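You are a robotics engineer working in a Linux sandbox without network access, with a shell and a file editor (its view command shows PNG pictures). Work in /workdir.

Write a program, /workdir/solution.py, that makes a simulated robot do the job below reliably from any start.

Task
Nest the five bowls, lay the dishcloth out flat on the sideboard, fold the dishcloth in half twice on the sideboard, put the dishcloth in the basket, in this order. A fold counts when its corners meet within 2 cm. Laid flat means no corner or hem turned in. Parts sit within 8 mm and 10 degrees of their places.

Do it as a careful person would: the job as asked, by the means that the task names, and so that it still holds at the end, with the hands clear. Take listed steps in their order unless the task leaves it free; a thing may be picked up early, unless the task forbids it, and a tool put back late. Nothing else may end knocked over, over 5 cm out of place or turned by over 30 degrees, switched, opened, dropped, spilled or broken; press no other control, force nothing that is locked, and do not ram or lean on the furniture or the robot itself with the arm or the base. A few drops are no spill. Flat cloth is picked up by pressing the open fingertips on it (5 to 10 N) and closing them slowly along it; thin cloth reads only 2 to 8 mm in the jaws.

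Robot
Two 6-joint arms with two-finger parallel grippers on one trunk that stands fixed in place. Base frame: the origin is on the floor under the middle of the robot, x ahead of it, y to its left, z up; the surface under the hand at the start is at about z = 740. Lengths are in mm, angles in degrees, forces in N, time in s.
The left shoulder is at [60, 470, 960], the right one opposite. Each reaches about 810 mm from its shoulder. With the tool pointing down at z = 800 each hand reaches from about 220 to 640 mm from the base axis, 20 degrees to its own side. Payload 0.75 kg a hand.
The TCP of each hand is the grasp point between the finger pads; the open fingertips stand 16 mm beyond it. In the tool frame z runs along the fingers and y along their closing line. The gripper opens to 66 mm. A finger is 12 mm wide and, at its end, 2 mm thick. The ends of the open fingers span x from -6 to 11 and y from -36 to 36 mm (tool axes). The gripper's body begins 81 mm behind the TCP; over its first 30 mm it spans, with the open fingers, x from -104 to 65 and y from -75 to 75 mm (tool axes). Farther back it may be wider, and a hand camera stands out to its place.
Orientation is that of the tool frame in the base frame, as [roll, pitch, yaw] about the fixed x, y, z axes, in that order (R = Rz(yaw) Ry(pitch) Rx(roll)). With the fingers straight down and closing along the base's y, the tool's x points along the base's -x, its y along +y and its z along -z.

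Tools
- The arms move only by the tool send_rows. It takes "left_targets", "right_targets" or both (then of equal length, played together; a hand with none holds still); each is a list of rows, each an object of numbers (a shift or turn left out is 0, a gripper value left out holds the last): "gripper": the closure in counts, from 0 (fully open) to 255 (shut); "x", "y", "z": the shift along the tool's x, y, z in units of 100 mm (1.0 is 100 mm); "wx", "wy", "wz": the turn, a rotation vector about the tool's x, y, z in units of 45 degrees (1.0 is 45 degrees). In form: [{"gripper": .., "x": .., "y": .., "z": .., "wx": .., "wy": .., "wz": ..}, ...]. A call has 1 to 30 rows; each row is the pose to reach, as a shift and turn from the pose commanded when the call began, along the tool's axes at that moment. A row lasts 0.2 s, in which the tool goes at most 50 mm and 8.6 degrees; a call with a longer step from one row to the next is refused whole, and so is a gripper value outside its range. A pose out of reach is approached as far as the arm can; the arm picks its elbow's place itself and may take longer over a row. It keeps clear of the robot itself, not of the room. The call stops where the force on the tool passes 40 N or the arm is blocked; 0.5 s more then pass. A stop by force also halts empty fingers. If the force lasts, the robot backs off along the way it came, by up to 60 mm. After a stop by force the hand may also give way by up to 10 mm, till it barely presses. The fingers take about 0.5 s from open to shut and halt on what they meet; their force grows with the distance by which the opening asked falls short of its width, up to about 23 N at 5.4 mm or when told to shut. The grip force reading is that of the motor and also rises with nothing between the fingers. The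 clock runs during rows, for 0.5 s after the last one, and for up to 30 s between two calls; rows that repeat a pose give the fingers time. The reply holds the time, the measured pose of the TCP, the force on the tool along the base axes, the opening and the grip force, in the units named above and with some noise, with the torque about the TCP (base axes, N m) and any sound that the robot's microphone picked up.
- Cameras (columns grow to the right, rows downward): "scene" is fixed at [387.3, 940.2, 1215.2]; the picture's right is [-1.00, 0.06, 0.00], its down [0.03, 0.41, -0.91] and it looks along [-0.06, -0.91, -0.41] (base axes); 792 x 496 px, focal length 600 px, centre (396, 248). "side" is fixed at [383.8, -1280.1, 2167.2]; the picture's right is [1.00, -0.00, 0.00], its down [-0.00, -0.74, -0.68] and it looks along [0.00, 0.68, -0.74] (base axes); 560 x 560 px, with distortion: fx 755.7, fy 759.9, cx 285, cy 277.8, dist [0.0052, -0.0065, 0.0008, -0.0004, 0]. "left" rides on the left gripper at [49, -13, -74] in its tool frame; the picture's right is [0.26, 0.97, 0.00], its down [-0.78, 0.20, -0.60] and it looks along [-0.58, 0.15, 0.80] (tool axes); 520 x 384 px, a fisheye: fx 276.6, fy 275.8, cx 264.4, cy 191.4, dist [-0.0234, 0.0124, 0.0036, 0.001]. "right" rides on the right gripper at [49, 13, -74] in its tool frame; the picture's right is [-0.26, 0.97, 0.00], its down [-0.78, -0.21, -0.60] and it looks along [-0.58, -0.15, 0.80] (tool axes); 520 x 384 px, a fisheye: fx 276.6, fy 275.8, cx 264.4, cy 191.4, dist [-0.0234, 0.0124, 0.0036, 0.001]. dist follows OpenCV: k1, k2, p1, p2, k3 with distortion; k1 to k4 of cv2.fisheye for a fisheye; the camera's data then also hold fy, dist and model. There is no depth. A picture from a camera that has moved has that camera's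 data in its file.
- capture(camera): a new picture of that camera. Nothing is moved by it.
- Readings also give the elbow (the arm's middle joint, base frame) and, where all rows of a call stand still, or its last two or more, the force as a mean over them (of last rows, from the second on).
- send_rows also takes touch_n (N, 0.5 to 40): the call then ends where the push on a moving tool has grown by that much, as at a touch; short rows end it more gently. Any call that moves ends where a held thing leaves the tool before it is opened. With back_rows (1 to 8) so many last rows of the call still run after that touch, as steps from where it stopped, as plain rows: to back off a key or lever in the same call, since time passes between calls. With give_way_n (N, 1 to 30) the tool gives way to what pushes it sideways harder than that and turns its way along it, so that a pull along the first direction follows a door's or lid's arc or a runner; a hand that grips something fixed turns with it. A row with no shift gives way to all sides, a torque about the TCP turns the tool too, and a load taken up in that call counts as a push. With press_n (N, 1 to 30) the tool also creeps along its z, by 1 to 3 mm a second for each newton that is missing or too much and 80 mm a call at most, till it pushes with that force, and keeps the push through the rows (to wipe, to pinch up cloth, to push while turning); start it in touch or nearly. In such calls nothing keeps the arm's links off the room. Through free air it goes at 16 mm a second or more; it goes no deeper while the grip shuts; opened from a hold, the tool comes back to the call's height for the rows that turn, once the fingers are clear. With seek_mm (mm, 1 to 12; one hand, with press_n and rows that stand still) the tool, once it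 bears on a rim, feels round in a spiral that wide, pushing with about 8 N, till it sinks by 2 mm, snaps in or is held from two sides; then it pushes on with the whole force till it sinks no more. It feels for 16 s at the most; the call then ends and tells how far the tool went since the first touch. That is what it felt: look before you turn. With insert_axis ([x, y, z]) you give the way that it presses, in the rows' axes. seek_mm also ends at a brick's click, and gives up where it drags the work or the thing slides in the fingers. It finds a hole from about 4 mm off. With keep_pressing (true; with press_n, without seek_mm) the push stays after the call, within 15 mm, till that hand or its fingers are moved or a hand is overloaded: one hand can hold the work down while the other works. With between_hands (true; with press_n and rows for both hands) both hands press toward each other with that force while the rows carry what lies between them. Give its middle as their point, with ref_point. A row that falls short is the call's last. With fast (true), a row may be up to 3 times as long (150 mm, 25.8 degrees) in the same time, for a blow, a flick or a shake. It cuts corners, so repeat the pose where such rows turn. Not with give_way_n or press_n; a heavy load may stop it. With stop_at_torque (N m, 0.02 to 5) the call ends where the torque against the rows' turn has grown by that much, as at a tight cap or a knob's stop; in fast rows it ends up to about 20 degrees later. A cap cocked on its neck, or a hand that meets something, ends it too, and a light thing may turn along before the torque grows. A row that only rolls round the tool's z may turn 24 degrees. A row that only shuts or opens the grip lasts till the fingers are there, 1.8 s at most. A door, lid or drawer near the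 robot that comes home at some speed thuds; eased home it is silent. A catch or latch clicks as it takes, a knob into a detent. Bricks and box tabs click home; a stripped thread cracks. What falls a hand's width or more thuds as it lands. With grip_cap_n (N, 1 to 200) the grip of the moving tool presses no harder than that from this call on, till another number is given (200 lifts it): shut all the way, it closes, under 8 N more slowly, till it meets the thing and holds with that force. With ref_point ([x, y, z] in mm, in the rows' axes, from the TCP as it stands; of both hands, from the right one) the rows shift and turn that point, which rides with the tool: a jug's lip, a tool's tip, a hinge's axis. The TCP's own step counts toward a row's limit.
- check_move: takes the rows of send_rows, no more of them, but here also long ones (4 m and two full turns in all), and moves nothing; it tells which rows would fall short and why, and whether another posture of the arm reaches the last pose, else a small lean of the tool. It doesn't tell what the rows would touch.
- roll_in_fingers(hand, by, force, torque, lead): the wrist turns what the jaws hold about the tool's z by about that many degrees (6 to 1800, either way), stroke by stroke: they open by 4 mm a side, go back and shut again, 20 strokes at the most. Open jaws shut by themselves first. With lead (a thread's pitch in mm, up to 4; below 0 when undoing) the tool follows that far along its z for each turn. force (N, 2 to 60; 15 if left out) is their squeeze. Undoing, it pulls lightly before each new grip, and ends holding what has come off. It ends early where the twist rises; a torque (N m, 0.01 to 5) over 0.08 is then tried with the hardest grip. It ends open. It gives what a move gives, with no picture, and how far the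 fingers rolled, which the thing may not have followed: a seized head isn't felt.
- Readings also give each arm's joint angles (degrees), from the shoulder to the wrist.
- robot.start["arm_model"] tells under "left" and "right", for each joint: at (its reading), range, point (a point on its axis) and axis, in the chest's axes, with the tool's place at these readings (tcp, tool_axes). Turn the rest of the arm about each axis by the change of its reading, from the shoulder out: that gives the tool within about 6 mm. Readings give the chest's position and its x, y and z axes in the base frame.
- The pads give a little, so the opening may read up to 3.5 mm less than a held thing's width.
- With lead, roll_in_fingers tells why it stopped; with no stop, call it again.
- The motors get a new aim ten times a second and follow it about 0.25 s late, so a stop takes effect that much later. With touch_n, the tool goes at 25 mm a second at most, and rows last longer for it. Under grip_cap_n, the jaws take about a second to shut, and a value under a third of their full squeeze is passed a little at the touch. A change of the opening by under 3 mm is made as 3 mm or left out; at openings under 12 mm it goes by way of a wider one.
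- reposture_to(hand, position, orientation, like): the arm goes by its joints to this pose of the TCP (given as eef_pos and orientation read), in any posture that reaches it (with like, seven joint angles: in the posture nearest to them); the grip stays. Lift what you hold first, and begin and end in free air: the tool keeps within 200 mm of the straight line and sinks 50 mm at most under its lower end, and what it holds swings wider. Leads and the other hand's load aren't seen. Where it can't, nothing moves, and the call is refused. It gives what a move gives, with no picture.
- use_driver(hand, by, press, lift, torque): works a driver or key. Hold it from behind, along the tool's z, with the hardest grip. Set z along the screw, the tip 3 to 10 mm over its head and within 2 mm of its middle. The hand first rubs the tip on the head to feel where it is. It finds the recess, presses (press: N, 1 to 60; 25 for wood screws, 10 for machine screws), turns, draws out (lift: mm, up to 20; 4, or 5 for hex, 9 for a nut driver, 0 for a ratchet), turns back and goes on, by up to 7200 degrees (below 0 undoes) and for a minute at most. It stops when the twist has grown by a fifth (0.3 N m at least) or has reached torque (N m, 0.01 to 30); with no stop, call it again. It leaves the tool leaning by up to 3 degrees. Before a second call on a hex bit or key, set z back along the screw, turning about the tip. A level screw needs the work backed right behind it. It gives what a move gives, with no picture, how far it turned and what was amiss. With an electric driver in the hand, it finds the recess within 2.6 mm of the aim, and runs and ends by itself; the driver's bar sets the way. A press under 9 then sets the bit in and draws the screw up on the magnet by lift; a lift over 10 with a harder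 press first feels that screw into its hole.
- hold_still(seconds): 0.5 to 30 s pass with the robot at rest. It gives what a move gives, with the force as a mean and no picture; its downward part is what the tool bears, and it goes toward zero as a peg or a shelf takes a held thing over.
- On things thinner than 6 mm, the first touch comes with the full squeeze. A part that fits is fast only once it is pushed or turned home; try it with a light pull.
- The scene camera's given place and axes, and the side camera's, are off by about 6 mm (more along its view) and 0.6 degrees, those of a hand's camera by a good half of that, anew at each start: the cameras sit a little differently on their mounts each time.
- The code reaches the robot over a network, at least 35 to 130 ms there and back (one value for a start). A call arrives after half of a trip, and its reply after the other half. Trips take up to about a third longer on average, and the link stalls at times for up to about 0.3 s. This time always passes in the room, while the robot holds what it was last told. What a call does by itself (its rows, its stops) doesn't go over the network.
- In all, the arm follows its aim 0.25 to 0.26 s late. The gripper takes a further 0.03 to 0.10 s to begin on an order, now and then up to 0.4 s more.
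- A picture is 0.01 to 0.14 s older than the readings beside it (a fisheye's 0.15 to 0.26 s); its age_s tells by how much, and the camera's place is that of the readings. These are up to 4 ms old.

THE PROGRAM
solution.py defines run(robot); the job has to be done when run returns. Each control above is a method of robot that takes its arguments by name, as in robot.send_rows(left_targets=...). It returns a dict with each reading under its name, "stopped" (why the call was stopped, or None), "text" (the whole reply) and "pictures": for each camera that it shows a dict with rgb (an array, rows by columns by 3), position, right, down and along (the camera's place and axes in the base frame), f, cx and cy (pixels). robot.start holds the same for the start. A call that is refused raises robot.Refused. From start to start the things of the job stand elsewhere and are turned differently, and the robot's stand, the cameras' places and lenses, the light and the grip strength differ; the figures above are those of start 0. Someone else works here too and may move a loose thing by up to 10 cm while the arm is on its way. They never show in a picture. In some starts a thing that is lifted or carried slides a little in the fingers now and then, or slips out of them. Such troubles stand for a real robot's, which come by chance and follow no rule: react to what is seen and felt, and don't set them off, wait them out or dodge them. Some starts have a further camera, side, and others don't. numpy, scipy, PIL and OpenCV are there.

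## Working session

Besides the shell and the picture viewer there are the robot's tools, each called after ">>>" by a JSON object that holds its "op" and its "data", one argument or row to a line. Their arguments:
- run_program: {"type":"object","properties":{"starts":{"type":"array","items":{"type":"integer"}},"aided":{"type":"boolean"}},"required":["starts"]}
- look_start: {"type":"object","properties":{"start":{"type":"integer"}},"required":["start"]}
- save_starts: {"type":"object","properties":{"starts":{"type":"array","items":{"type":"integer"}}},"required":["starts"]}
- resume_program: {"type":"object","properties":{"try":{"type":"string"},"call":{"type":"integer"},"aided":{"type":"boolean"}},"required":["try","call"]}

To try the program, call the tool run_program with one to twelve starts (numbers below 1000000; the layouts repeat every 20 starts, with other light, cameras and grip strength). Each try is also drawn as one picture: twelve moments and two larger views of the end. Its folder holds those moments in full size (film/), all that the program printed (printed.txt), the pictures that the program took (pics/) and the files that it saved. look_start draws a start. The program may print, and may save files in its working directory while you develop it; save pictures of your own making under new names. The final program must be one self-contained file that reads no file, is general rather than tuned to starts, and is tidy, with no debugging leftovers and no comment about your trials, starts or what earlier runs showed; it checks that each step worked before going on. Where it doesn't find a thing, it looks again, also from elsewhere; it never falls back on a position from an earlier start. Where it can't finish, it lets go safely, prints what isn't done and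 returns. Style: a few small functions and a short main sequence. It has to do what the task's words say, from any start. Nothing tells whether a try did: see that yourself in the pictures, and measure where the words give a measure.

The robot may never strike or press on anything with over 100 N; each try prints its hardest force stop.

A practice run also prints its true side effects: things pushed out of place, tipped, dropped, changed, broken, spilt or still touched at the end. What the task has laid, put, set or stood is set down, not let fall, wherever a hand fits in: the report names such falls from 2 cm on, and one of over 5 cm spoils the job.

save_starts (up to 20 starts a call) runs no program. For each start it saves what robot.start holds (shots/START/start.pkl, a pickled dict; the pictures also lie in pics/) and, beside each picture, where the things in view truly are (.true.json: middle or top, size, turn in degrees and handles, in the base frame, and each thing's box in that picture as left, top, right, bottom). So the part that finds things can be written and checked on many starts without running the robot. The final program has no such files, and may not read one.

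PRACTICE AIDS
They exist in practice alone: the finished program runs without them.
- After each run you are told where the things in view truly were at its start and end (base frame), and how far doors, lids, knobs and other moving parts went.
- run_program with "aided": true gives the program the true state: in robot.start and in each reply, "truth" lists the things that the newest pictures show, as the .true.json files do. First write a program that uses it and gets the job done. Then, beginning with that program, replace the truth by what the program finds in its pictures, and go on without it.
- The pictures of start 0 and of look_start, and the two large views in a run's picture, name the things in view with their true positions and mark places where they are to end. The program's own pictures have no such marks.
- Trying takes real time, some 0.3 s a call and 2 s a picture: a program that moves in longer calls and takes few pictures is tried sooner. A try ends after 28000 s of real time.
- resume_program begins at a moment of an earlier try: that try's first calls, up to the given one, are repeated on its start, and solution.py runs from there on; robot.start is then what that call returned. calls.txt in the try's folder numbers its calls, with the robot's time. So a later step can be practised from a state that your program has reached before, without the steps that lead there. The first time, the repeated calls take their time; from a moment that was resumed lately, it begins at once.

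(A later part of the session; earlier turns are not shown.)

```bash
cd /workdir && cat src/3_view.py src/5_cloth_view.py
```

```text
# ---------------------------------------------------------------- pictures

FINGER_CORNER = np.array([9.0, 33.0, 15.0])   # an open finger's corner nearest to the camera
FINGER_HULL = np.array([[10, -1, 16], [-2, -1, 16], [10, 3, 16], [23, 18, -40], [30, 22, -50],
                        [30, -1, -50], [-17, -1, -55], [-12, 0, -80], [10, 30, -75]], float)


class View:
    """A hand camera's picture, with the arm's state when it was taken."""

    def __init__(self, picture, arm):
        self.arm, self.joints, self.width = arm, arm.joints, arm.width
        self.rgb = cv2.GaussianBlur(picture["rgb"].astype(np.float32), (0, 0), 0.7)
        hue, self.saturation, self.value = cv2.split(cv2.cvtColor(self.rgb, cv2.COLOR_RGB2HSV))
        self.hue = np.where(hue > 300, hue - 360, hue)
        self.focal = np.array([picture["f"], picture["fy"]])
        self.centre = np.array([picture["cx"], picture["cy"]])
        self.bend = np.r_[np.array(picture["dist"])[::-1], 1.0]
        self.place()

    def place(self):
        """Work out the camera's pose from the arm's present calibration."""
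        tcp, axes, _ = self.arm.chain(self.joints + self.arm.offset)
        self.tool = tcp, axes
        self.eye, self.axes = tcp + axes @ self.arm.mount[0], axes @ self.arm.mount[1]

    def pixels(self, points):
        local = (points - self.eye) @ self.axes
        angle = np.arctan2(np.linalg.norm(local[..., :2], axis=-1), local[..., 2])[..., None]
        return unit(local[..., :2]) * angle * np.polyval(self.bend, angle ** 2) * self.focal + self.centre

    def sights(self, pixels):
        """Directions of the pixels in the camera's own axes."""
        plane = (pixels - self.centre) / self.focal
        angle = bent = np.linalg.norm(plane, axis=-1, keepdims=True)
        for _ in range(4):
            angle = bent / np.polyval(self.bend, angle ** 2)
        return np.concatenate([unit(plane) * np.sin(angle), np.cos(angle)], axis=-1)

    def on_level(self, pixels, height=0.0):
        rays = self.sights(pixels) @ self.axes.T
        return self.eye + rays * (TOP + height - self.eye[2]) / np.minimum(rays[..., 2:], -1e-3)

    def tool_pixels(self, points):
        return self.pixels(self.tool[0] + points @ self.tool[1].T)

    def hidden(self):
        """Mask of the picture's border and of what the fingers cover."""
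        mask = np.ones(self.value.shape, np.uint8)
        mask[2:-2, 2:-2] = self.value[2:-2, 2:-2] < 12
        share = np.linspace(0, 1, 12)[:, None, None, None]
        for side in (-1, 1):
            hull = (FINGER_HULL + [0, self.width / 2, 0]) * [1, side, 1]
            lines = (hull[:, None] * share + hull * (1 - share)).reshape(-1, 3)
            cv2.fillConvexPoly(mask, cv2.convexHull(self.tool_pixels(lines).astype(np.int32)), 1)
        return grow(mask, 3)

    def coloured(self, low, high, least, most=1.0):
        """Mask of a range of hue and saturation."""
        return ((self.hue >= low) & (self.hue <= high) & (self.saturation >= least)
                & (self.saturation <= most) & (self.value > 20))

    def outline(self, contour, barred):
        """Sub-pixel sights along a contour, off the barred mask, weighted by the edge's sharpness."""
        along = np.roll(contour, -4, 0) - np.roll(contour, 4, 0)
        keep = ~barred[contour[:, 1], contour[:, 0]] & (np.arange(len(contour)) % 3 == 0)
        points, across = contour[keep], unit(along[keep, ::-1] * [-1.0, 1.0])
        if len(points) < 8:
            return np.zeros((0, 3)), np.zeros(0)
        steps = np.arange(-3, 3.1, 0.25)
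        profile = sample(self.rgb, points[:, None] + across[:, None] * steps[:, None])
        slope = np.linalg.norm(profile[:, 4:] - profile[:, :-4], axis=2)
        peak = np.maximum(slope - 0.85 * slope.max(1, keepdims=True), 0) + 1e-9
        shift = peak @ steps[2:-2] / peak.sum(1)
        return self.sights(points + across * shift[:, None]), np.clip(slope.max(1) / 15, 0.1, 1)


def sample(image, pixels):
    pixels = pixels.astype(np.float32)
    return cv2.remap(image, pixels[..., 0], pixels[..., 1], cv2.INTER_LINEAR)


def disc(radius):
    return cv2.getStructuringElement(cv2.MORPH_ELLIPSE, (2 * radius + 1,) * 2)


def grow(mask, radius):
    return cv2.dilate(mask.astype(np.uint8), disc(radius)) > 0


def shrink(mask, radius):
    return cv2.erode(mask.astype(np.uint8), disc(radius)) > 0


def contours(mask, least_area):
    """Outer contours of a mask, the largest first."""
    found, _ = cv2.findContours(mask.astype(np.uint8), cv2.RETR_EXTERNAL, cv2.CHAIN_APPROX_NONE)
    found = sorted(found, key=cv2.contourArea, reverse=True)
    return [contour[:, 0] for contour in found if cv2.contourArea(contour) >= least_area]


# ---------------------------------------------------------------- seeing the bowls

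class Bowl:
    """A bowl of the set: a cone's frustum of known size and colour, and where its foot is."""

    def __init__(self, name, rim, height, foot, colour):
        self.name, self.rim, self.height, self.colour = name, rim, height, colour
        self.flare = (rim - foot) / height
        self.place = None

    def blob(self, view, within):
        """Contour of the largest patch of its colour near its place (anywhere, if that is unknown)."""
        mask = shrink(grow(view.coloured(*self.colour), 1), 1)
        best, best_size = None, 0.0
        for contour in contours(mask, 120):
            middle = view.on_level(contour.mean(0), 0.7 * self.height)
            if self.place is not None and np.linalg.norm((middle - self.place)[:2]) > within:
                continue
            filled = cv2.fillPoly(np.zeros(mask.shape, np.uint8), [contour], 1)
            size = (cv2.distanceTransform(filled, cv2.DIST_L2, 3).max()
                    * np.linalg.norm(middle - view.eye) / view.focal[0])
            if best_size < size < 1.6 * self.rim and size > (0.25 if within < 99 else 0.62) * self.rim:
                best, best_size = contour, size
        return best

    def barred(self, view, bowls):
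        """Mask of where the fingers or a bowl that stands elsewhere may cut its outline."""
        mask = view.hidden()
        for other in bowls:
            if other is not self and np.linalg.norm((other.place - self.place)[:2]) > 25:
                mask |= grow(shrink(view.coloured(*other.colour), 2), 4)
        return mask

    def sightings(self, view, bowls, within):
        """Sights along its outline, and their weights."""
        contour = self.blob(view, within)
        if contour is None:
            return np.zeros((0, 3)), np.zeros(0)
        return view.outline(contour, self.barred(view, bowls))

    def misses(self, view, sights, foot, axes=np.eye(3)):
        """By how many pixels the sights pass outside its silhouette, with its foot there."""
        eye, rays = (view.eye - foot) @ axes, sights @ view.axes.T @ axes
        drift = rays[:, :2] / np.minimum(rays[:, 2:], -0.02)
        start, pace = eye[:2] - drift * eye[2], np.linalg.norm(drift, axis=1) + 1e-9
        along = (start * drift).sum(1) / pace
        aside = np.sqrt(np.maximum((start ** 2).sum(1) - along ** 2, 0))
        ratio = np.minimum(self.flare / pace, 0.9999)
        height = np.clip((aside * ratio / np.sqrt(1 - ratio ** 2) - along) / pace, 0, self.height)
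        point = start + drift * height[:, None]
        gap = np.linalg.norm(point, axis=1) - self.rim + self.flare * (self.height - height)
        distance = np.hypot(np.linalg.norm(point - eye[:2], axis=1), eye[2] - height)
        return gap / np.hypot(1, (unit(point) * drift).sum(1)) / distance * view.focal[0]


def bowl_set():
    """The five bowls, the largest first."""
    return [Bowl("blue", 55.7, 50.3, 46.2, (196, 240, 0.30)),
            Bowl("green", 47.7, 46.4, 37.8, (76, 160, 0.30)),
            Bowl("yellow", 40.2, 42.5, 30.8, (34, 64, 0.68)),
            Bowl("orange", 32.2, 38.6, 22.9, (14, 31, 0.72)),
            Bowl("red", 24.4, 34.8, 14.8, (-14, 12, 0.63))]


# ---------------------------------------------------------------- calibration

SURVEY = {  # fingertip place, yaw, lean and its heading: varied enough to tell the joints apart
    "right": [((380, -280, 960), 0, 0, 0), ((430, -90, 950), 90, 40, 90), ((380, 30, 975), 60, 25, 80),
              ((335, 20, 970), 20, 38, 80), ((370, 70, 895), 45, 35, 70), ((420, 90, 870), 90, 35, 70),
              ((370, -60, 885), 90, 0, 0), ((430, -30, 850), 0, 20, 0)],
    "left": [((365, 120, 900), -30, 22, -70), ((435, 150, 900), 60, 25, 90), ((405, 170, 925), 20, 22, 90),
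             ((470, 260, 935), 0, -15, 0), ((435, 325, 875), -70, 20, -90), ((385, 255, 865), 0, 20, 0),
             ((400, 200, 865), -90, 0, 0), ((370, 250, 980), 0, 0, 0)]}
WOOD = (16, 44, 0.27, 0.68)


def finger_corners(views):
    """Pixels of the two open fingers' corners: the dark shapes that stay put in all the views."""
    steady = np.percentile([view.value for view in views], 75, axis=0).astype(np.float32)
    corners = []
    for side in (-1, 1):
        corner = FINGER_CORNER * [1, side, 1]
        expected, beyond = views[0].tool_pixels(np.array([corner, corner + [1.2, -0.6 * side, 0.6]]))
        left, top = expected.astype(int) - 40
        window = cv2.resize(steady[top:top + 100, left:left + 80], None, fx=4, fy=4)
        split, _ = cv2.threshold(window.astype(np.uint8), 0, 1, cv2.THRESH_OTSU)
        split = (np.median(window[window <= split]) + np.percentile(window[window > split], 15)) / 2
        contour = contours(window < split, 0)[0]
        ahead = contour @ unit(beyond - expected)
        corners.append((contour[ahead > ahead.max() - 2].mean(0) - 1.5) / 4 + (left, top))
    return np.array(corners)


def board_sightings(view, bowls):
    """Sights along the outline of the bare wood."""
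    barred = view.hidden()
    for bowl in bowls:
        barred |= grow(shrink(view.coloured(*bowl.colour), 1), 6)
    found = [view.outline(contour, barred)[0] for contour in contours(shrink(grow(
        view.coloured(*WOOD), 1), 1), 1500)]
    sights = np.vstack(found + [np.zeros((0, 3))])
    rays = sights @ view.axes.T
    points = view.eye + rays * (TOP - view.eye[2]) / np.minimum(rays[:, 2:], -1e-3)
    near = (np.linalg.norm(points - view.eye, axis=1) < 550) & (abs(points[:, 1]) < 420)
    return sights[near], points[near, 0]


def commonest(values, low, high):
    marks = np.arange(low, high)
    return float(marks[np.argmax([(abs(values - mark) < 3).sum() for mark in marks])])


def adjust(body, bowls, views, nominal, corners, state, within, scales):
    """Fit joint offsets, camera mounts, the bowls' places and the top's edges to all the views."""
    def apply(x):
        for arm, part in zip(body.arms, (x[:12], x[12:24])):
            arm.offset = part[:6]
            arm.mount = (nominal[arm][0] + part[6:9], nominal[arm][1] @ turn(part[9:]))
        for bowl, xy in zip(bowls, x[24:34].reshape(5, 2)):
            bowl.place = at(xy)
        body.front, body.wall = x[34:]
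        for view in views:
            view.place()

    def residuals(x):
        apply(x)
        parts = []
        for arm in body.arms:
            view = next(view for view in views if view.arm is arm)
            miss = view.tool_pixels(FINGER_CORNER * [[1, -1, 1], [1, 1, 1]]) - corners[arm]
            parts += [miss.ravel() / 2] * 60
        parts += [bowl.misses(view, sights, bowl.place) * weight for view, bowl, sights, weight in rims]
        for view, edge, sights in edges:
            normal = unit(np.cross([0, 1, 0], at((x[34 + edge], 0)) - view.eye))
            parts.append(0.6 * view.focal[0] * sights @ view.axes.T @ normal)
        return np.concatenate(parts)

    apply(state)
    rims = [(view, bowl, *bowl.sightings(view, bowls, within)) for view in views for bowl in bowls]
    wood = [(view, *board_sightings(view, bowls)) for view in views]
    depths = np.concatenate([xs for _, _, xs in wood])
    state = np.r_[state[:34], commonest(depths, 200, 320), commonest(depths, 580, 700)]
    edges = [(view, edge, sights[abs(xs - state[34 + edge]) < within / 4])
             for view, sights, xs in wood for edge in (0, 1) if within < 60]
    spread = np.r_[np.tile([3, 2, 2, 6, 3, 5, 5, 5, 5, 0.35, 0.35, 0.35], 2), np.full(12, 40.0)]
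    state = fit(residuals, np.r_[np.zeros(24), state[24:]], spread, scales, state)
    apply(state)
    return state


def calibrate(body, bowls, views):
    nominal = {arm: arm.mount for arm in body.arms}
    corners = {arm: finger_corners([view for view in views if view.arm is arm]) for arm in body.arms}
    places = []
    for bowl in bowls:
        blobs = [(view, bowl.blob(view, np.inf)) for view in views]
        seen = [view.on_level(blob.mean(0), 0.7 * bowl.height) for view, blob in blobs if blob is not None]
        if len(seen) < 2:
            raise Unfinished(f"the {bowl.name} bowl was not found")
        places += list(np.median(seen, axis=0)[:2])
    state = np.r_[np.zeros(24), places, 0, 0]
    for within, scales in ((90, np.geomspace(30, 3, 8)), (50, (3, 2, 1.5, 1)), (30, [0.7] * 6)):
        state = adjust(body, bowls, views, nominal, corners, state, within, scales)


def survey(body):
    """Pictures of the sideboard from both hands in varied postures."""
    views = []
    for arm in (body.right, body.left):
        for place, *angles in SURVEY[arm.name]:
            body.go({arm: [(np.array(place, float), pointing(*angles))]}, rest=2, width=OPEN)
            arm.sag = arm.sag + 0.3 * (arm.aim - arm.joints)
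            views.append(body.look(arm))
        if arm is body.right:
            body.go({arm: [body.park_pose(arm)]})
    return views


# ---------------------------------------------------------------- seeing the cloth and the basket

LENGTH, BREADTH = 360.0, 280.0                # of the cloth
BASKET = np.array([271.0, 221.0, 43.0])       # its rim's length, breadth and height
CHECK = 20.0                                  # side of the cloth's checks; it creases along their borders


def nearest_border(view, point, heading):
    """The border between checks that passes a point most closely, across a heading; None if unclear."""
    along, aside = np.meshgrid(np.arange(-40, 40.0), np.arange(-14, 15.0, 2))
    hidden = view.hidden().astype(np.float32)
    redness = np.log((view.rgb[..., 0] + 5) / (view.rgb[..., 1] + 5))
    best = 0.0
    for slant in np.arange(-0.3, 0.31, 0.06):
        pixels = view.pixels(point + (along + slant * aside)[..., None] * level(heading)
                             + aside[..., None] * level(heading + 90))
        weight = (1 - sample(hidden, pixels)) * np.cos(along * np.pi / 82)
        values = sample(redness, pixels)
        values -= (values * weight).sum(1, keepdims=True) / (weight.sum(1, keepdims=True) + 1e-6)
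        wave = (values * weight * np.exp(1j * np.pi * along / CHECK)).sum()
        clarity = abs(wave) / np.sqrt((values ** 2 * weight).sum() * weight.sum() + 1e-6)
        if clarity > best:
            best, offset = clarity, (np.angle(wave) / np.pi * CHECK) % CHECK - CHECK / 2
    return point + offset * level(heading) if best > 0.4 else None


class Plan:
    """A view laid out on a level over the sideboard, a pixel to the mm, and the cloth in it."""
    LOW, SIZE = np.array([200, -560]), (480, 1000)

    def __init__(self, view, body, height=3.0, red=0.36):
        self.view, self.height = view, height
        xy = np.moveaxis(np.indices(self.SIZE), 0, -1) + self.LOW
        pixels = view.pixels(np.dstack([xy, np.full(self.SIZE, TOP + height)]))
        self.seen = sample((~view.hidden()).astype(np.float32), pixels) > 0.9
        logs = np.log(sample(view.rgb, pixels) + 4)
        self.redness, self.warmth = logs[..., 0] - logs[..., 1], logs[..., 1] - logs[..., 2]
        board = self.seen & (xy[..., 0] > body.front + 3) & (xy[..., 0] < body.wall - 3)
        for bowl_height in (0, 50):
            spots = xy + (view.eye[:2] - xy) * (bowl_height - height) / (view.eye[2] - TOP - height)
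            board &= np.linalg.norm(spots - body.bowls[0].place[:2], axis=-1) > 62
        checks = shrink(board & (self.redness - self.warmth > red), 2)
        self.cloth = np.zeros(self.SIZE, bool)
        if checks.sum() > 500:
            cool = board & (self.warmth < np.median(self.warmth[checks]) + 0.14)
            near = cv2.distanceTransform((~checks).astype(np.uint8), cv2.DIST_L2, 3) < 42
            _, labels = cv2.connectedComponents(grow(shrink(cool & near, 2), 2).astype(np.uint8))
            self.cloth = (np.bincount(labels[checks], minlength=labels.max() + 1) > 200)[labels] & (labels > 0)
        self.points = np.argwhere(self.cloth) + self.LOW

    def probe(self, image, points):
        return sample(image.astype(np.float32), np.atleast_2d(points[..., :2] - self.LOW)[..., ::-1])

    def shows(self, point):
        """Whether all is in view for some way round a point."""
        return self.probe(shrink(self.seen, 8), point[None, None]).item() > 0.5

    def edge(self, point, heading):
        """Where the cloth ends on the way from a point of it toward a heading."""
        along, aside = np.meshgrid(np.arange(0, 220.0), np.arange(-12, 13.0, 3))
        band = point + along[..., None] * level(heading) + aside[..., None] * level(heading + 90)
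        return point + np.median(self.probe(self.cloth, band).sum(1)) * level(heading)

    def corner(self, heading):
        """The cloth's outermost point toward a heading."""
        reach = self.points @ level(heading)[:2]
        return at(self.points[reach > reach.max() - 2].mean(0) + 2 * level(heading)[:2], self.height)

    def basket(self):
        """Middle and heading of the basket, whose wicker is yellower than the wood; None if not seen."""
        yellowness = cv2.GaussianBlur(self.warmth - self.redness, (0, 0), 1.5)
        bare = self.seen & ~grow(self.cloth, 4)
        wood, wicker = np.percentile(yellowness[bare & (self.warmth > 0.25)], (15, 90))
        votes = np.clip(3 * (yellowness - wood) / (wicker - wood + 1e-6) - 1.3, -1, 1) * bare
        best, found = 0.3, None
        for heading in range(-20, 21, 2):
            outline = cv2.boxPoints(((150, 170), tuple(BASKET[1::-1]), -heading)) * 16
            stencil = cv2.fillPoly(np.zeros((340, 300), np.float32), [outline.astype(np.int32)], 1, shift=4)
            scores = cv2.matchTemplate(votes.astype(np.float32), stencil / stencil.sum(), cv2.TM_CCORR)
            if scores.max() > best:
                best = scores.max()
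                found = at(self.LOW + np.unravel_index(scores.argmax(), scores.shape) + (170, 150)), heading
        return found


def find_cloth(body):
    """A plan that shows the cloth, from over the middle of the sideboard or else from its ends."""
    for arm, xy in ((body.right, (410, -50)), (body.left, (410, 150)), (body.right, (410, -280))):
        plan = Plan(overlook(body, arm, at(xy), 360), body)
        if len(plan.points) > 5000:
            return plan
    raise Unfinished("the dishcloth was not found")


def see_corner(body, heading, guess):
    """The cloth's corner toward a heading, looked at from over it, and the plan that shows it."""
    for _ in range(4):
        plan = Plan(overlook(body, body.left if heading > 0 else body.right, guess, 260), body)
        corner = (plan if len(plan.points) > 2000 else find_cloth(body)).corner(heading)
        trace("corner", heading, guess[:2].round(), corner[:2].round(), plan.shows(corner), truly(body, corner))
        if plan.shows(corner) and apart(corner, guess) < 70:
            return corner, plan
        guess = corner
    raise Mishap("a corner of the dishcloth could not be seen")


def check_fold(plan, size):
    """Middle and heading of the folded cloth in a plan, if its outline has the size that it should."""
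    if len(plan.points) < 5000:
        raise Mishap("the folded dishcloth is not where it was laid")
    middle, sides, angle = cv2.minAreaRect(plan.points.astype(np.float32))
    trace("OUTLINE", np.round(middle), np.round(sides), round(angle), len(plan.points), truly())
    if abs(np.sort(sides) - size).max() > 30:
        raise Mishap("a fold did not come out even")
    return at(middle), (angle + 45) % 90 - 45


def find_basket(body):
    """Middle and heading of the basket, looked at from over it."""
    point = at((440, -330))
    for other in (at((440, -220)), at((380, -400)), at((500, -330)), point):
        found = Plan(overlook(body, body.right, point - [25, 0, 0], 310), body, BASKET[2]).basket()
        trace("basket", found)
        if found and apart(found[0], point) < 50:
            return found
        point = found[0] if found else other
    raise Unfinished("the basket was not found")
```

```bash
cd /workdir && cat src/4_bowls.py dev/hook.py dev/n18.py dev/n19.py dev/build.sh dev/tr.sh
```

```text
# ---------------------------------------------------------------- nesting the bowls

BITE = 11.0                                   # how far the fingertips go down a bowl's wall
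CARRY = 62.0                                  # height of a carried bowl's foot: over all the rims
NARROWING = np.geomspace(12, 0.8, 10)
WATCH = at((380, -90), 170), pointing(90, 32, 90)     # from here the right hand sees the bowls
NEST_Y = 320.0                                # with the nest this far left, the cloth can be spread


def find_bowl(view, bowl, bowls, within=130):
    """Update the bowl's place from a view; False if it does not show there, standing upright."""
    sights, weights = bowl.sightings(view, bowls, within)
    if len(sights) < 18:
        return False
    height = bowl.place[2] - TOP
    middle = view.on_level(bowl.blob(view, within).mean(0), height + 0.7 * bowl.height)
    best, best_count = None, 0
    for start in (bowl.place, middle):
        xy = fit(lambda xy: bowl.misses(view, sights, at(xy, height)) * weights,
                 start[:2], (60, 60), NARROWING)
        count = (abs(bowl.misses(view, sights, at(xy, height))) < 2.5).sum()
        if count > best_count:
            best, best_count = xy, count
    span = bowl.rim / np.linalg.norm(middle - view.eye) * view.focal[0]
    if best_count < max(0.45 * len(sights), 0.4 * span):
        return False
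    bowl.place = at(best, height)
    return True


def search_bowl(body, bowl):
    """Look for a bowl from over its last place, then from over other parts of the sideboard."""
    bowl.place = at(bowl.place)
    for point in (bowl.place, at((400, 330)), at((520, 300)), at((480, 150)), at((360, 150))):
        view = overlook(body, body.left, point + 25 * UP, 270)
        for other in body.bowls:
            if other is not bowl and other.place[2] == TOP:
                find_bowl(view, other, body.bowls)
        if find_bowl(view, bowl, body.bowls, 250):
            return
    raise Unfinished(f"the {bowl.name} bowl was not found standing upright")


def rim_grip(bowl, foot, side, flip, lean):
    """Pose of the fingers astride the bowl's wall, at the heading that side names."""
    out = level(side)
    down, across = -unit(UP + bowl.flare * out), flip * unit(out - bowl.flare * UP)
    axes = np.column_stack([np.cross(across, down), across, down]) @ turn([0, lean, 0])
    return foot + UP * (bowl.height - BITE) + out * (bowl.rim - 1.3 - bowl.flare * BITE), axes


def grip_cost(body, bowl, foot, side, flip, lean):
    """How awkward a grip is for the left arm."""
    pose = rim_grip(bowl, foot, side, flip, lean)
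    facing = abs(bearing(-pose[1][:, 0]))
    if body.room(pose) < 8 or facing > 125:
        return np.inf
    ease = min(body.left.ease(pose), body.left.ease(shifted(pose, CARRY * UP)))
    return (np.inf if ease < 0 else max(0, 25 - ease) + max(0, 30 - body.room(pose))
            + 0.2 * abs(lean) + 0.02 * facing)


def plan_grip(body, bowl):
    """Choose a grip (side, flip, lean) that suits both the bowl's place and the nest's."""
    def crowding(side):
        finger = bowl.place + level(side) * (bowl.rim + 12)
        gap = min(apart(other.place, finger) - other.rim for other in body.bowls if other is not bowl)
        return 3 * max(0, 22 - gap)

    plans, sides = [], range(0, 360, 15)
    for flip in (-1, 1):
        for lean in (0, -12, 12, -24, 24):
            puts = np.array([grip_cost(body, bowl, body.bowls[0].place, side, flip, lean) for side in sides])
            for side in sides:
                cost = grip_cost(body, bowl, bowl.place, side, flip, lean) + crowding(side)
                plans.append((cost + (puts + swing_cost(np.array(sides) - side)).min(), side, flip, lean))
    if not np.isfinite(min(plans)[0]):
        raise Unfinished(f"the {bowl.name} bowl is out of reach")
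    return min(plans)[1:]


def swing_cost(degrees):
    swing = abs((degrees + 180) % 360 - 180)
    return np.where(swing <= 90, 0.05 * swing, np.inf)


def pick_bowl(body, bowl):
    """Line up over a bowl, take it by its rim and lift it; the grip that holds it."""
    arm = body.left
    for _ in range(5):
        planned, grip = bowl.place, plan_grip(body, bowl)
        lift = UP * (68 + BITE - bowl.height)
        travel(body, arm, shifted(rim_grip(bowl, planned, *grip), lift), width=OPEN, tolerance=2.5, rest=2)
        if not find_bowl(body.look(arm), bowl, body.bowls):
            search_bowl(body, bowl)
        elif apart(bowl.place, planned) < 12:
            break
        trace("MOVED", bowl.name, planned.round(), bowl.place.round())
    else:
        raise Unfinished(f"the {bowl.name} bowl could not be lined up")
    trace("pick", bowl.name, bowl.place.round(1), (bowl.place - planned).round(1), grip)
    pose = rim_grip(bowl, bowl.place, *grip)
    body.fingers([arm], 22)
    body.go({arm: [shifted(pose, 22 * unit(UP + bowl.flare * level(grip[0]))), pose]}, speed=70, tolerance=1.2)
    body.fingers([arm], 0, rows=4)
    carry(body, [{arm: shifted(pose, CARRY * UP)}], speed=90)
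    return grip


def follow_nest(body, view):
    """If a view shows that the nest has been moved, note its new place and return True."""
    base = body.bowls[0]
    before = base.place
    if not find_bowl(view, base, body.bowls) or apart(base.place, before) < 10:
        trace("watch", (base.place - before).round(1))
        base.place = before
        return False
    trace("NEST MOVED", before.round(), base.place.round())
    for bowl in body.bowls[1:]:
        if bowl.place[2] > TOP:
            bowl.place = bowl.place + base.place - before
    return True


def lower_into_nest(body, bowl, grip):
    """Carry the held bowl over the nest, which the other hand's camera watches, and set it in."""
    arm, base, host = body.left, body.bowls[0], body.bowls[body.bowls.index(bowl) - 1]
    for _ in range(4):
        put = min(range(0, 360, 15), key=lambda side: (
            grip_cost(body, bowl, base.place, side, *grip[1:]) + swing_cost(side - grip[0])))
        carry(body, [{arm: rim_grip(bowl, at(base.place, CARRY), put, *grip[1:])}], speed=130, tolerance=2)
        if not follow_nest(body, body.look(body.right)):
            break
    middle, seat = (host.place + base.place) / 2 + level(put), base.height - bowl.height
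    carry(body, [{arm: rim_grip(bowl, at(middle, seat + 26), put, *grip[1:])}], speed=80, tolerance=1.2)
    trace("held", bowl.name, 11)
    body.go({arm: [rim_grip(bowl, at(middle, seat + 11), put, *grip[1:])]}, speed=40)
    body.fingers([arm], 8, rows=3)
    body.go({arm: [shifted(arm.goal, 22 * unit(UP + bowl.flare * level(put)))]}, speed=60, rest=0)


def is_nested(body, bowl):
    """Look whether the bowl sits upright in the middle of the nest."""
    base, before = body.bowls[0], bowl.place
    for distance in (190, 250):
        view = overlook(body, body.left, at(base.place, 50), distance)
        bowl.place = at(base.place, base.height - bowl.height)
        if find_bowl(view, bowl, body.bowls, 60) and apart(bowl.place, base.place) < 9:
            trace("nested", bowl.name, (bowl.place - base.place).round(1))
            return True
        trace("NOT NESTED", bowl.name, (bowl.place - base.place).round(1))
        bowl.place = before
        follow_nest(body, view)
    return False


def nest_bowls(body):
    for bowl in body.bowls[1:]:
        for _ in range(4):
            try:
                travel(body, body.right, WATCH, rest=0)
                lower_into_nest(body, bowl, pick_bowl(body, bowl))
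            except Mishap as why:
                trace("MISHAP", why)
                bowl.place = at(body.left.pose[0])
                let_go(body, [body.left])
            if is_nested(body, bowl):
                break
            search_bowl(body, bowl)
        else:
            raise Unfinished(f"the {bowl.name} bowl could not be nested")


def make_room(body):
    """Push the nest to the left, cradled between the open fingertips, till the cloth has room."""
    arm, base = body.left, body.bowls[0]

    def cradle(foot_y, height):
        return at((base.place[0], foot_y - 44), height), pointing(90, 24, 90)

    for _ in range(3):
        if base.place[1] > NEST_Y - 25:
            return
        travel(body, arm, cradle(base.place[1] - 22, 75), width=OPEN, rest=2)
        if follow_nest(body, body.look(arm)):
            continue
        body.go({arm: [cradle(base.place[1] - 16, 18)]}, speed=70, tolerance=2)
        body.go({arm: [cradle(NEST_Y, 18)]}, speed=40, rest=2)
        body.go({arm: [cradle(NEST_Y - 20, 22), cradle(NEST_Y - 25, 80)]}, speed=70)
        view = overlook(body, arm, at((base.place[0], NEST_Y), 50), 250)
        for bowl in body.bowls:
            bowl.place = np.array([bowl.place[0], NEST_Y, bowl.place[2]])
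        follow_nest(body, view)
    raise Unfinished("the nest could not be pushed aside to make room for the cloth")



# ---- development hook
import pickle, os, sys, traceback, time, re
_LOG=[]; _T=[0.0]; _B=[0]; _TR=open('trace.txt','w'); _TAP=[None]; _VIEWS=[]; _CMD=[]
np.set_printoptions(linewidth=200,suppress=True)
def trace(*a): a=(str(a[0]),)+a[1:]; print('%.0f #%d'%(_T[0],len(_LOG)+_B[0]),re.sub(r'np\.(?:float|int)\d+\(([^)]*)\)',r'\1',' '.join(map(str,a))),file=_TR,flush=True); a[0] in V.get('shots',()) and _TAP[0].capture(camera='scene')
class Tap:
    def __init__(s,robot): s.robot=robot; s.start=robot.start; s.Refused=robot.Refused; s.truth=robot.start.get('truth'); _TAP[0]=s; s.cloth=None
    def __getattr__(s,n):
        def f(**k):
            r=getattr(s.robot,n)(**k)
            _T[0]=r.get('t',_T[0]); s.truth=r.get('truth',s.truth)
            s.cloth=next((t for t in s.truth or [] if t['name']=='dishcloth'),s.cloth)
            _LOG.append((n,{a:b for a,b in k.items() if 'targets' not in a},{a:b for a,b in r.items() if a!='pictures'}))
            if r.get('stopped') or n!='capture':
                extra=[l for l in r['text'].split('\n') if not l.startswith(('t:','left_','right_','chest')) and 'joints allow' not in l and not l.startswith('stops so far') and 'mean' not in l]
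                if extra: trace('!!',n,' | '.join(extra)[:200])
            return r
        return f
def truly(body=None,point=None):
    t=_TAP[0].cloth
    if t is None: return ''
    T=np.array(t['own_corners'])
    if point is not None:
        i=np.linalg.norm(T[:,:2]-point[:2],axis=1).argmin(); return 'err%d %s'%(i,(point-T[i])[:2].round().astype(int).tolist())
    spread=max(np.linalg.norm(p-q) for p in T for q in T); I=lambda x:np.round(x).astype(int).tolist()
    if spread<90: s='SPREAD %.1f at %s %s'%(spread,I(T.mean(0)),I(T-T.mean(0)))
    elif max(np.linalg.norm(T[3]-T[0]),np.linalg.norm(T[2]-T[1]))<90: s='GAPS %s %s NL %s NR %s'%(I(T[3]-T[0]),I(T[2]-T[1]),I(T[0]),I(T[1]))
    else: s=str(I(T))
    return '| %s top %d open %.2f'%(s,t['top_z'],t['lies_open'])
_look=Body.look
def _look2(self,arm):
    v=_look(self,arm); _VIEWS.append((len(_LOG),arm.name,v.joints,v.width,v.eye,v.axes,v.tool)); return v
Body.look=_look2
def scene(body): body.robot.capture(camera='scene')
def checkpoint(body,name,*things):
    st=dict(call=len(_LOG)+_B[0],arms=[dict(a.__dict__) for a in body.arms],front=body.front,wall=body.wall,bowls=[b.place for b in body.bowls],things=things)
    pickle.dump(st,open(name+'.pkl','wb')); trace('checkpoint',name,truly())
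def restore(robot,path):
    st=pickle.load(open(path,'rb')); body=Body.__new__(Body); body.robot=robot
    body.arms=tuple(Arm.__new__(Arm) for _ in range(2)); body.left,body.right=body.arms
    for a,d in zip(body.arms,st['arms']): a.__dict__.update(d)
    body.front,body.wall=st['front'],st['wall']; _B[0]=st['call']; body.bowls=bowl_set()
    for b,p in zip(body.bowls,st['bowls']): b.place=p
    return body,st['things']
_send=Body.send
def _send2(self,commands,grip=None,**o):
    r=_send(self,commands,grip,**o)
    for a in commands: _CMD.append((len(_LOG)+_B[0],a.name,a.command,a.aim,a.joints,a.force,a.width))
    return r
Body.send=_send2
main=run
def run(robot):
    try:
        vary(robot); main(Tap(robot))
    except Exception:
        trace(traceback.format_exc()[-900:]); print(traceback.format_exc()[-300:])
    pickle.dump((_LOG,_VIEWS),open('log.pkl','wb')); pickle.dump(_CMD,open('cmd.pkl','wb'))
def lot(robot,n): return int(robot.start['pictures']['scene']['rgb'].astype(int).sum())%n if 'scene' in robot.start.get('pictures',{}) else 0
V={}
def here(): return int(os.getcwd().split('start')[-1].split('_')[0].split('/')[0])
def resumed(robot,batch,name):
    trace(os.getcwd(),time.time()); return restore(robot,'/workdir/runs/%s_start%d/%s.pkl'%(batch,here(),name))
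def true_corners(): return np.array(_TAP[0].cloth['own_corners']) if _TAP[0].cloth else np.zeros((4,3))
def vary(robot):
    k=here()
    V.update(full=k%2,shots=('hang','low','pinned','scooped','top'))
    V.update([dict(deep=12,low=4,lean=45,open=40,back=22),dict(deep=20,low=4,lean=45,open=40,back=30),dict(deep=20,low=5,lean=35,open=40,back=0)][k//2%3])
    trace('V',V)
def shear(body,tag):
    T=true_corners()[[0,3]]-body.right.pose[0]; v=unit(T.mean(0)); u=unit(np.cross(level(0),v)); u*=np.sign(u[2]); n=np.cross(v,u); d=T[0]-T[1]
    trace('S',tag,T.mean(0).round().astype(int).tolist(),'u %d v %d n %d'%tuple(np.round([d@u,d@v,d@n])))
_take=take_corner
def take_corner(body):
    left,right=body.arms; top=right.goal[0]; shear(body,'nom')
    def go(tag,d=(0,0,0),lean=60,roll=0,yaw=0):
        p=crease_hold(top+d,lean,roll); carry(body,[{right:(p[0],turn(yaw*UP)@p[1])}],speed=70); shear(body,tag)
    if not V['full']:
        go('lean75',lean=75); go('lean45',lean=45); go('nom')
        go('roll+20',roll=20); go('roll-15',roll=-15); go('nom')
        go('yaw+20',yaw=20); go('yaw-20',yaw=-20); go('nom')
        go('x+35',(35,0,0)); go('x-30',(-30,0,0)); go('nom')
        go('y-30',(0,-30,0)); go('nom')
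        return _take(body)
    for h,lean in ((30,62),(70,65),(110,68),(150,70),(190,70)): go('up%d'%h,(-h/9,h/12,h),lean)
    trace('top',truly(body))
    d=np.array([-21,16,190]); go('lean85',d,85); go('lean70',d,70)
    top=right.pose[0]; corner=true_corners()[[0,3]].mean(0); dip=90-np.degrees(np.arctan2(top[2]-corner[2],corner[1]-top[1]))+8
    dip=min(dip,75); axes=corner_hold(corner,dip,0)[1]
    travel(body,left,corner_hold(corner+[0,0,75],60,0),clearance=150,width=OPEN,rest=2); body.look(left)
    corner=true_corners()[[0,3]].mean(0)
    grip=corner+axes@[INSET[0],0,INSET[1]]
    body.go({left:[(grip-35*axes[:,2],axes)]},speed=60,rest=2); body.look(left)
    body.go({left:[(grip,axes)]},speed=40,tolerance=1.5); shut_slowly(body,[left])
    trace("in", left.width, round(dip), ((true_corners()[[0, 3]] - left.pose[0]) @ -axes[:, [0, 2]]).round(1).tolist(), truly(body))
    check_hold([left]); span=np.linalg.norm(grip-top)
    def station(roll):
        k=roll/90; point=top+k*(at((350,130),372)-top)
        way=unit(np.cos(np.radians(roll))*unit(grip-top)+np.sin(np.radians(roll))*level(0))
        return {right:crease_hold(point,70+15*k,5*k),left:corner_hold(point+span*way,dip+k*(46-dip),roll)}
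    carry(body,[station(roll) for roll in (20,40,60,75,90)],speed=60)
    trace("spread", round(span), truly(body))
    return span
def vary(robot): V.update(shots=('P',),full=0,deep=20,low=4,lean=45,open=40,back=30)
def find_spot(body):
    left,right=body.arms
    plan = Plan(overlook(body, left, STRIP + [24, LENGTH / 2 - 10, 0], 200), body)
    end = plan.edge(STRIP + [45, LENGTH / 2 - 50, 0], 90)
    spot = at(Plan(plan.view, body, 14).edge(end - [0, 18, 0], 180) + [12, 0, 0], 5)
    travel(body, left, ASIDE, rest=0)
    return end,spot
def main(robot):
    body,_=resumed(robot,'089','fold1'); left,right=body.arms
    end,spot=find_spot(body)
    travel(body, left, (at((480,400),220),pointing()), rest=0)
    scoop(body, right, crease_hold(spot))
    checkpoint(body,'scooped',end,spot)
    for x,y,h,lean,roll in ((6,-4,35,27,28),(14,-8,55,30,32),(24,-14,75,32,35),(38,-20,95,34,35),(55,-28,115,36,30)):
        carry(body,[{right:crease_hold(at(spot+[x,y,0],h),lean,roll)}],speed=60,tolerance=1.5)
        trace('P',right.pose[0].round(),truly(body))
#!/bin/sh
cd /workdir; cat src/[1-8]_*.py dev/hook.py dev/$1 > solution.py; python3 -m py_compile solution.py; python3 -m pyflakes solution.py 2>/dev/null | grep -v "imported but\|redefinition"; date
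#!/bin/sh
# tr.sh run 'regex' width starts...
cd /workdir; r=$1; x=$2; w=$3; shift 3
for s in "$@"; do echo "== $s $(grep -h ' V ' runs/${r}_start$s/trace.txt | sed -e "s/.* V //" -e "s/'shots': ([^)]*),\?//" -e "s/['{} ]//g")"; sed -n '/checkpoint fold1/,$p' runs/${r}_start$s/trace.txt | grep -hE "^[0-9]* #[0-9]* ($x)( |\$)" | sed -e 's/^[0-9]* #[0-9]* //' -e 's/ top [0-9]* open.*//' -e 's/\.0\b//g' -e 's/, /,/g' -e 's/SPREAD/SP/' -e 's/checkpoint //' | cut -c1-$w; done
```

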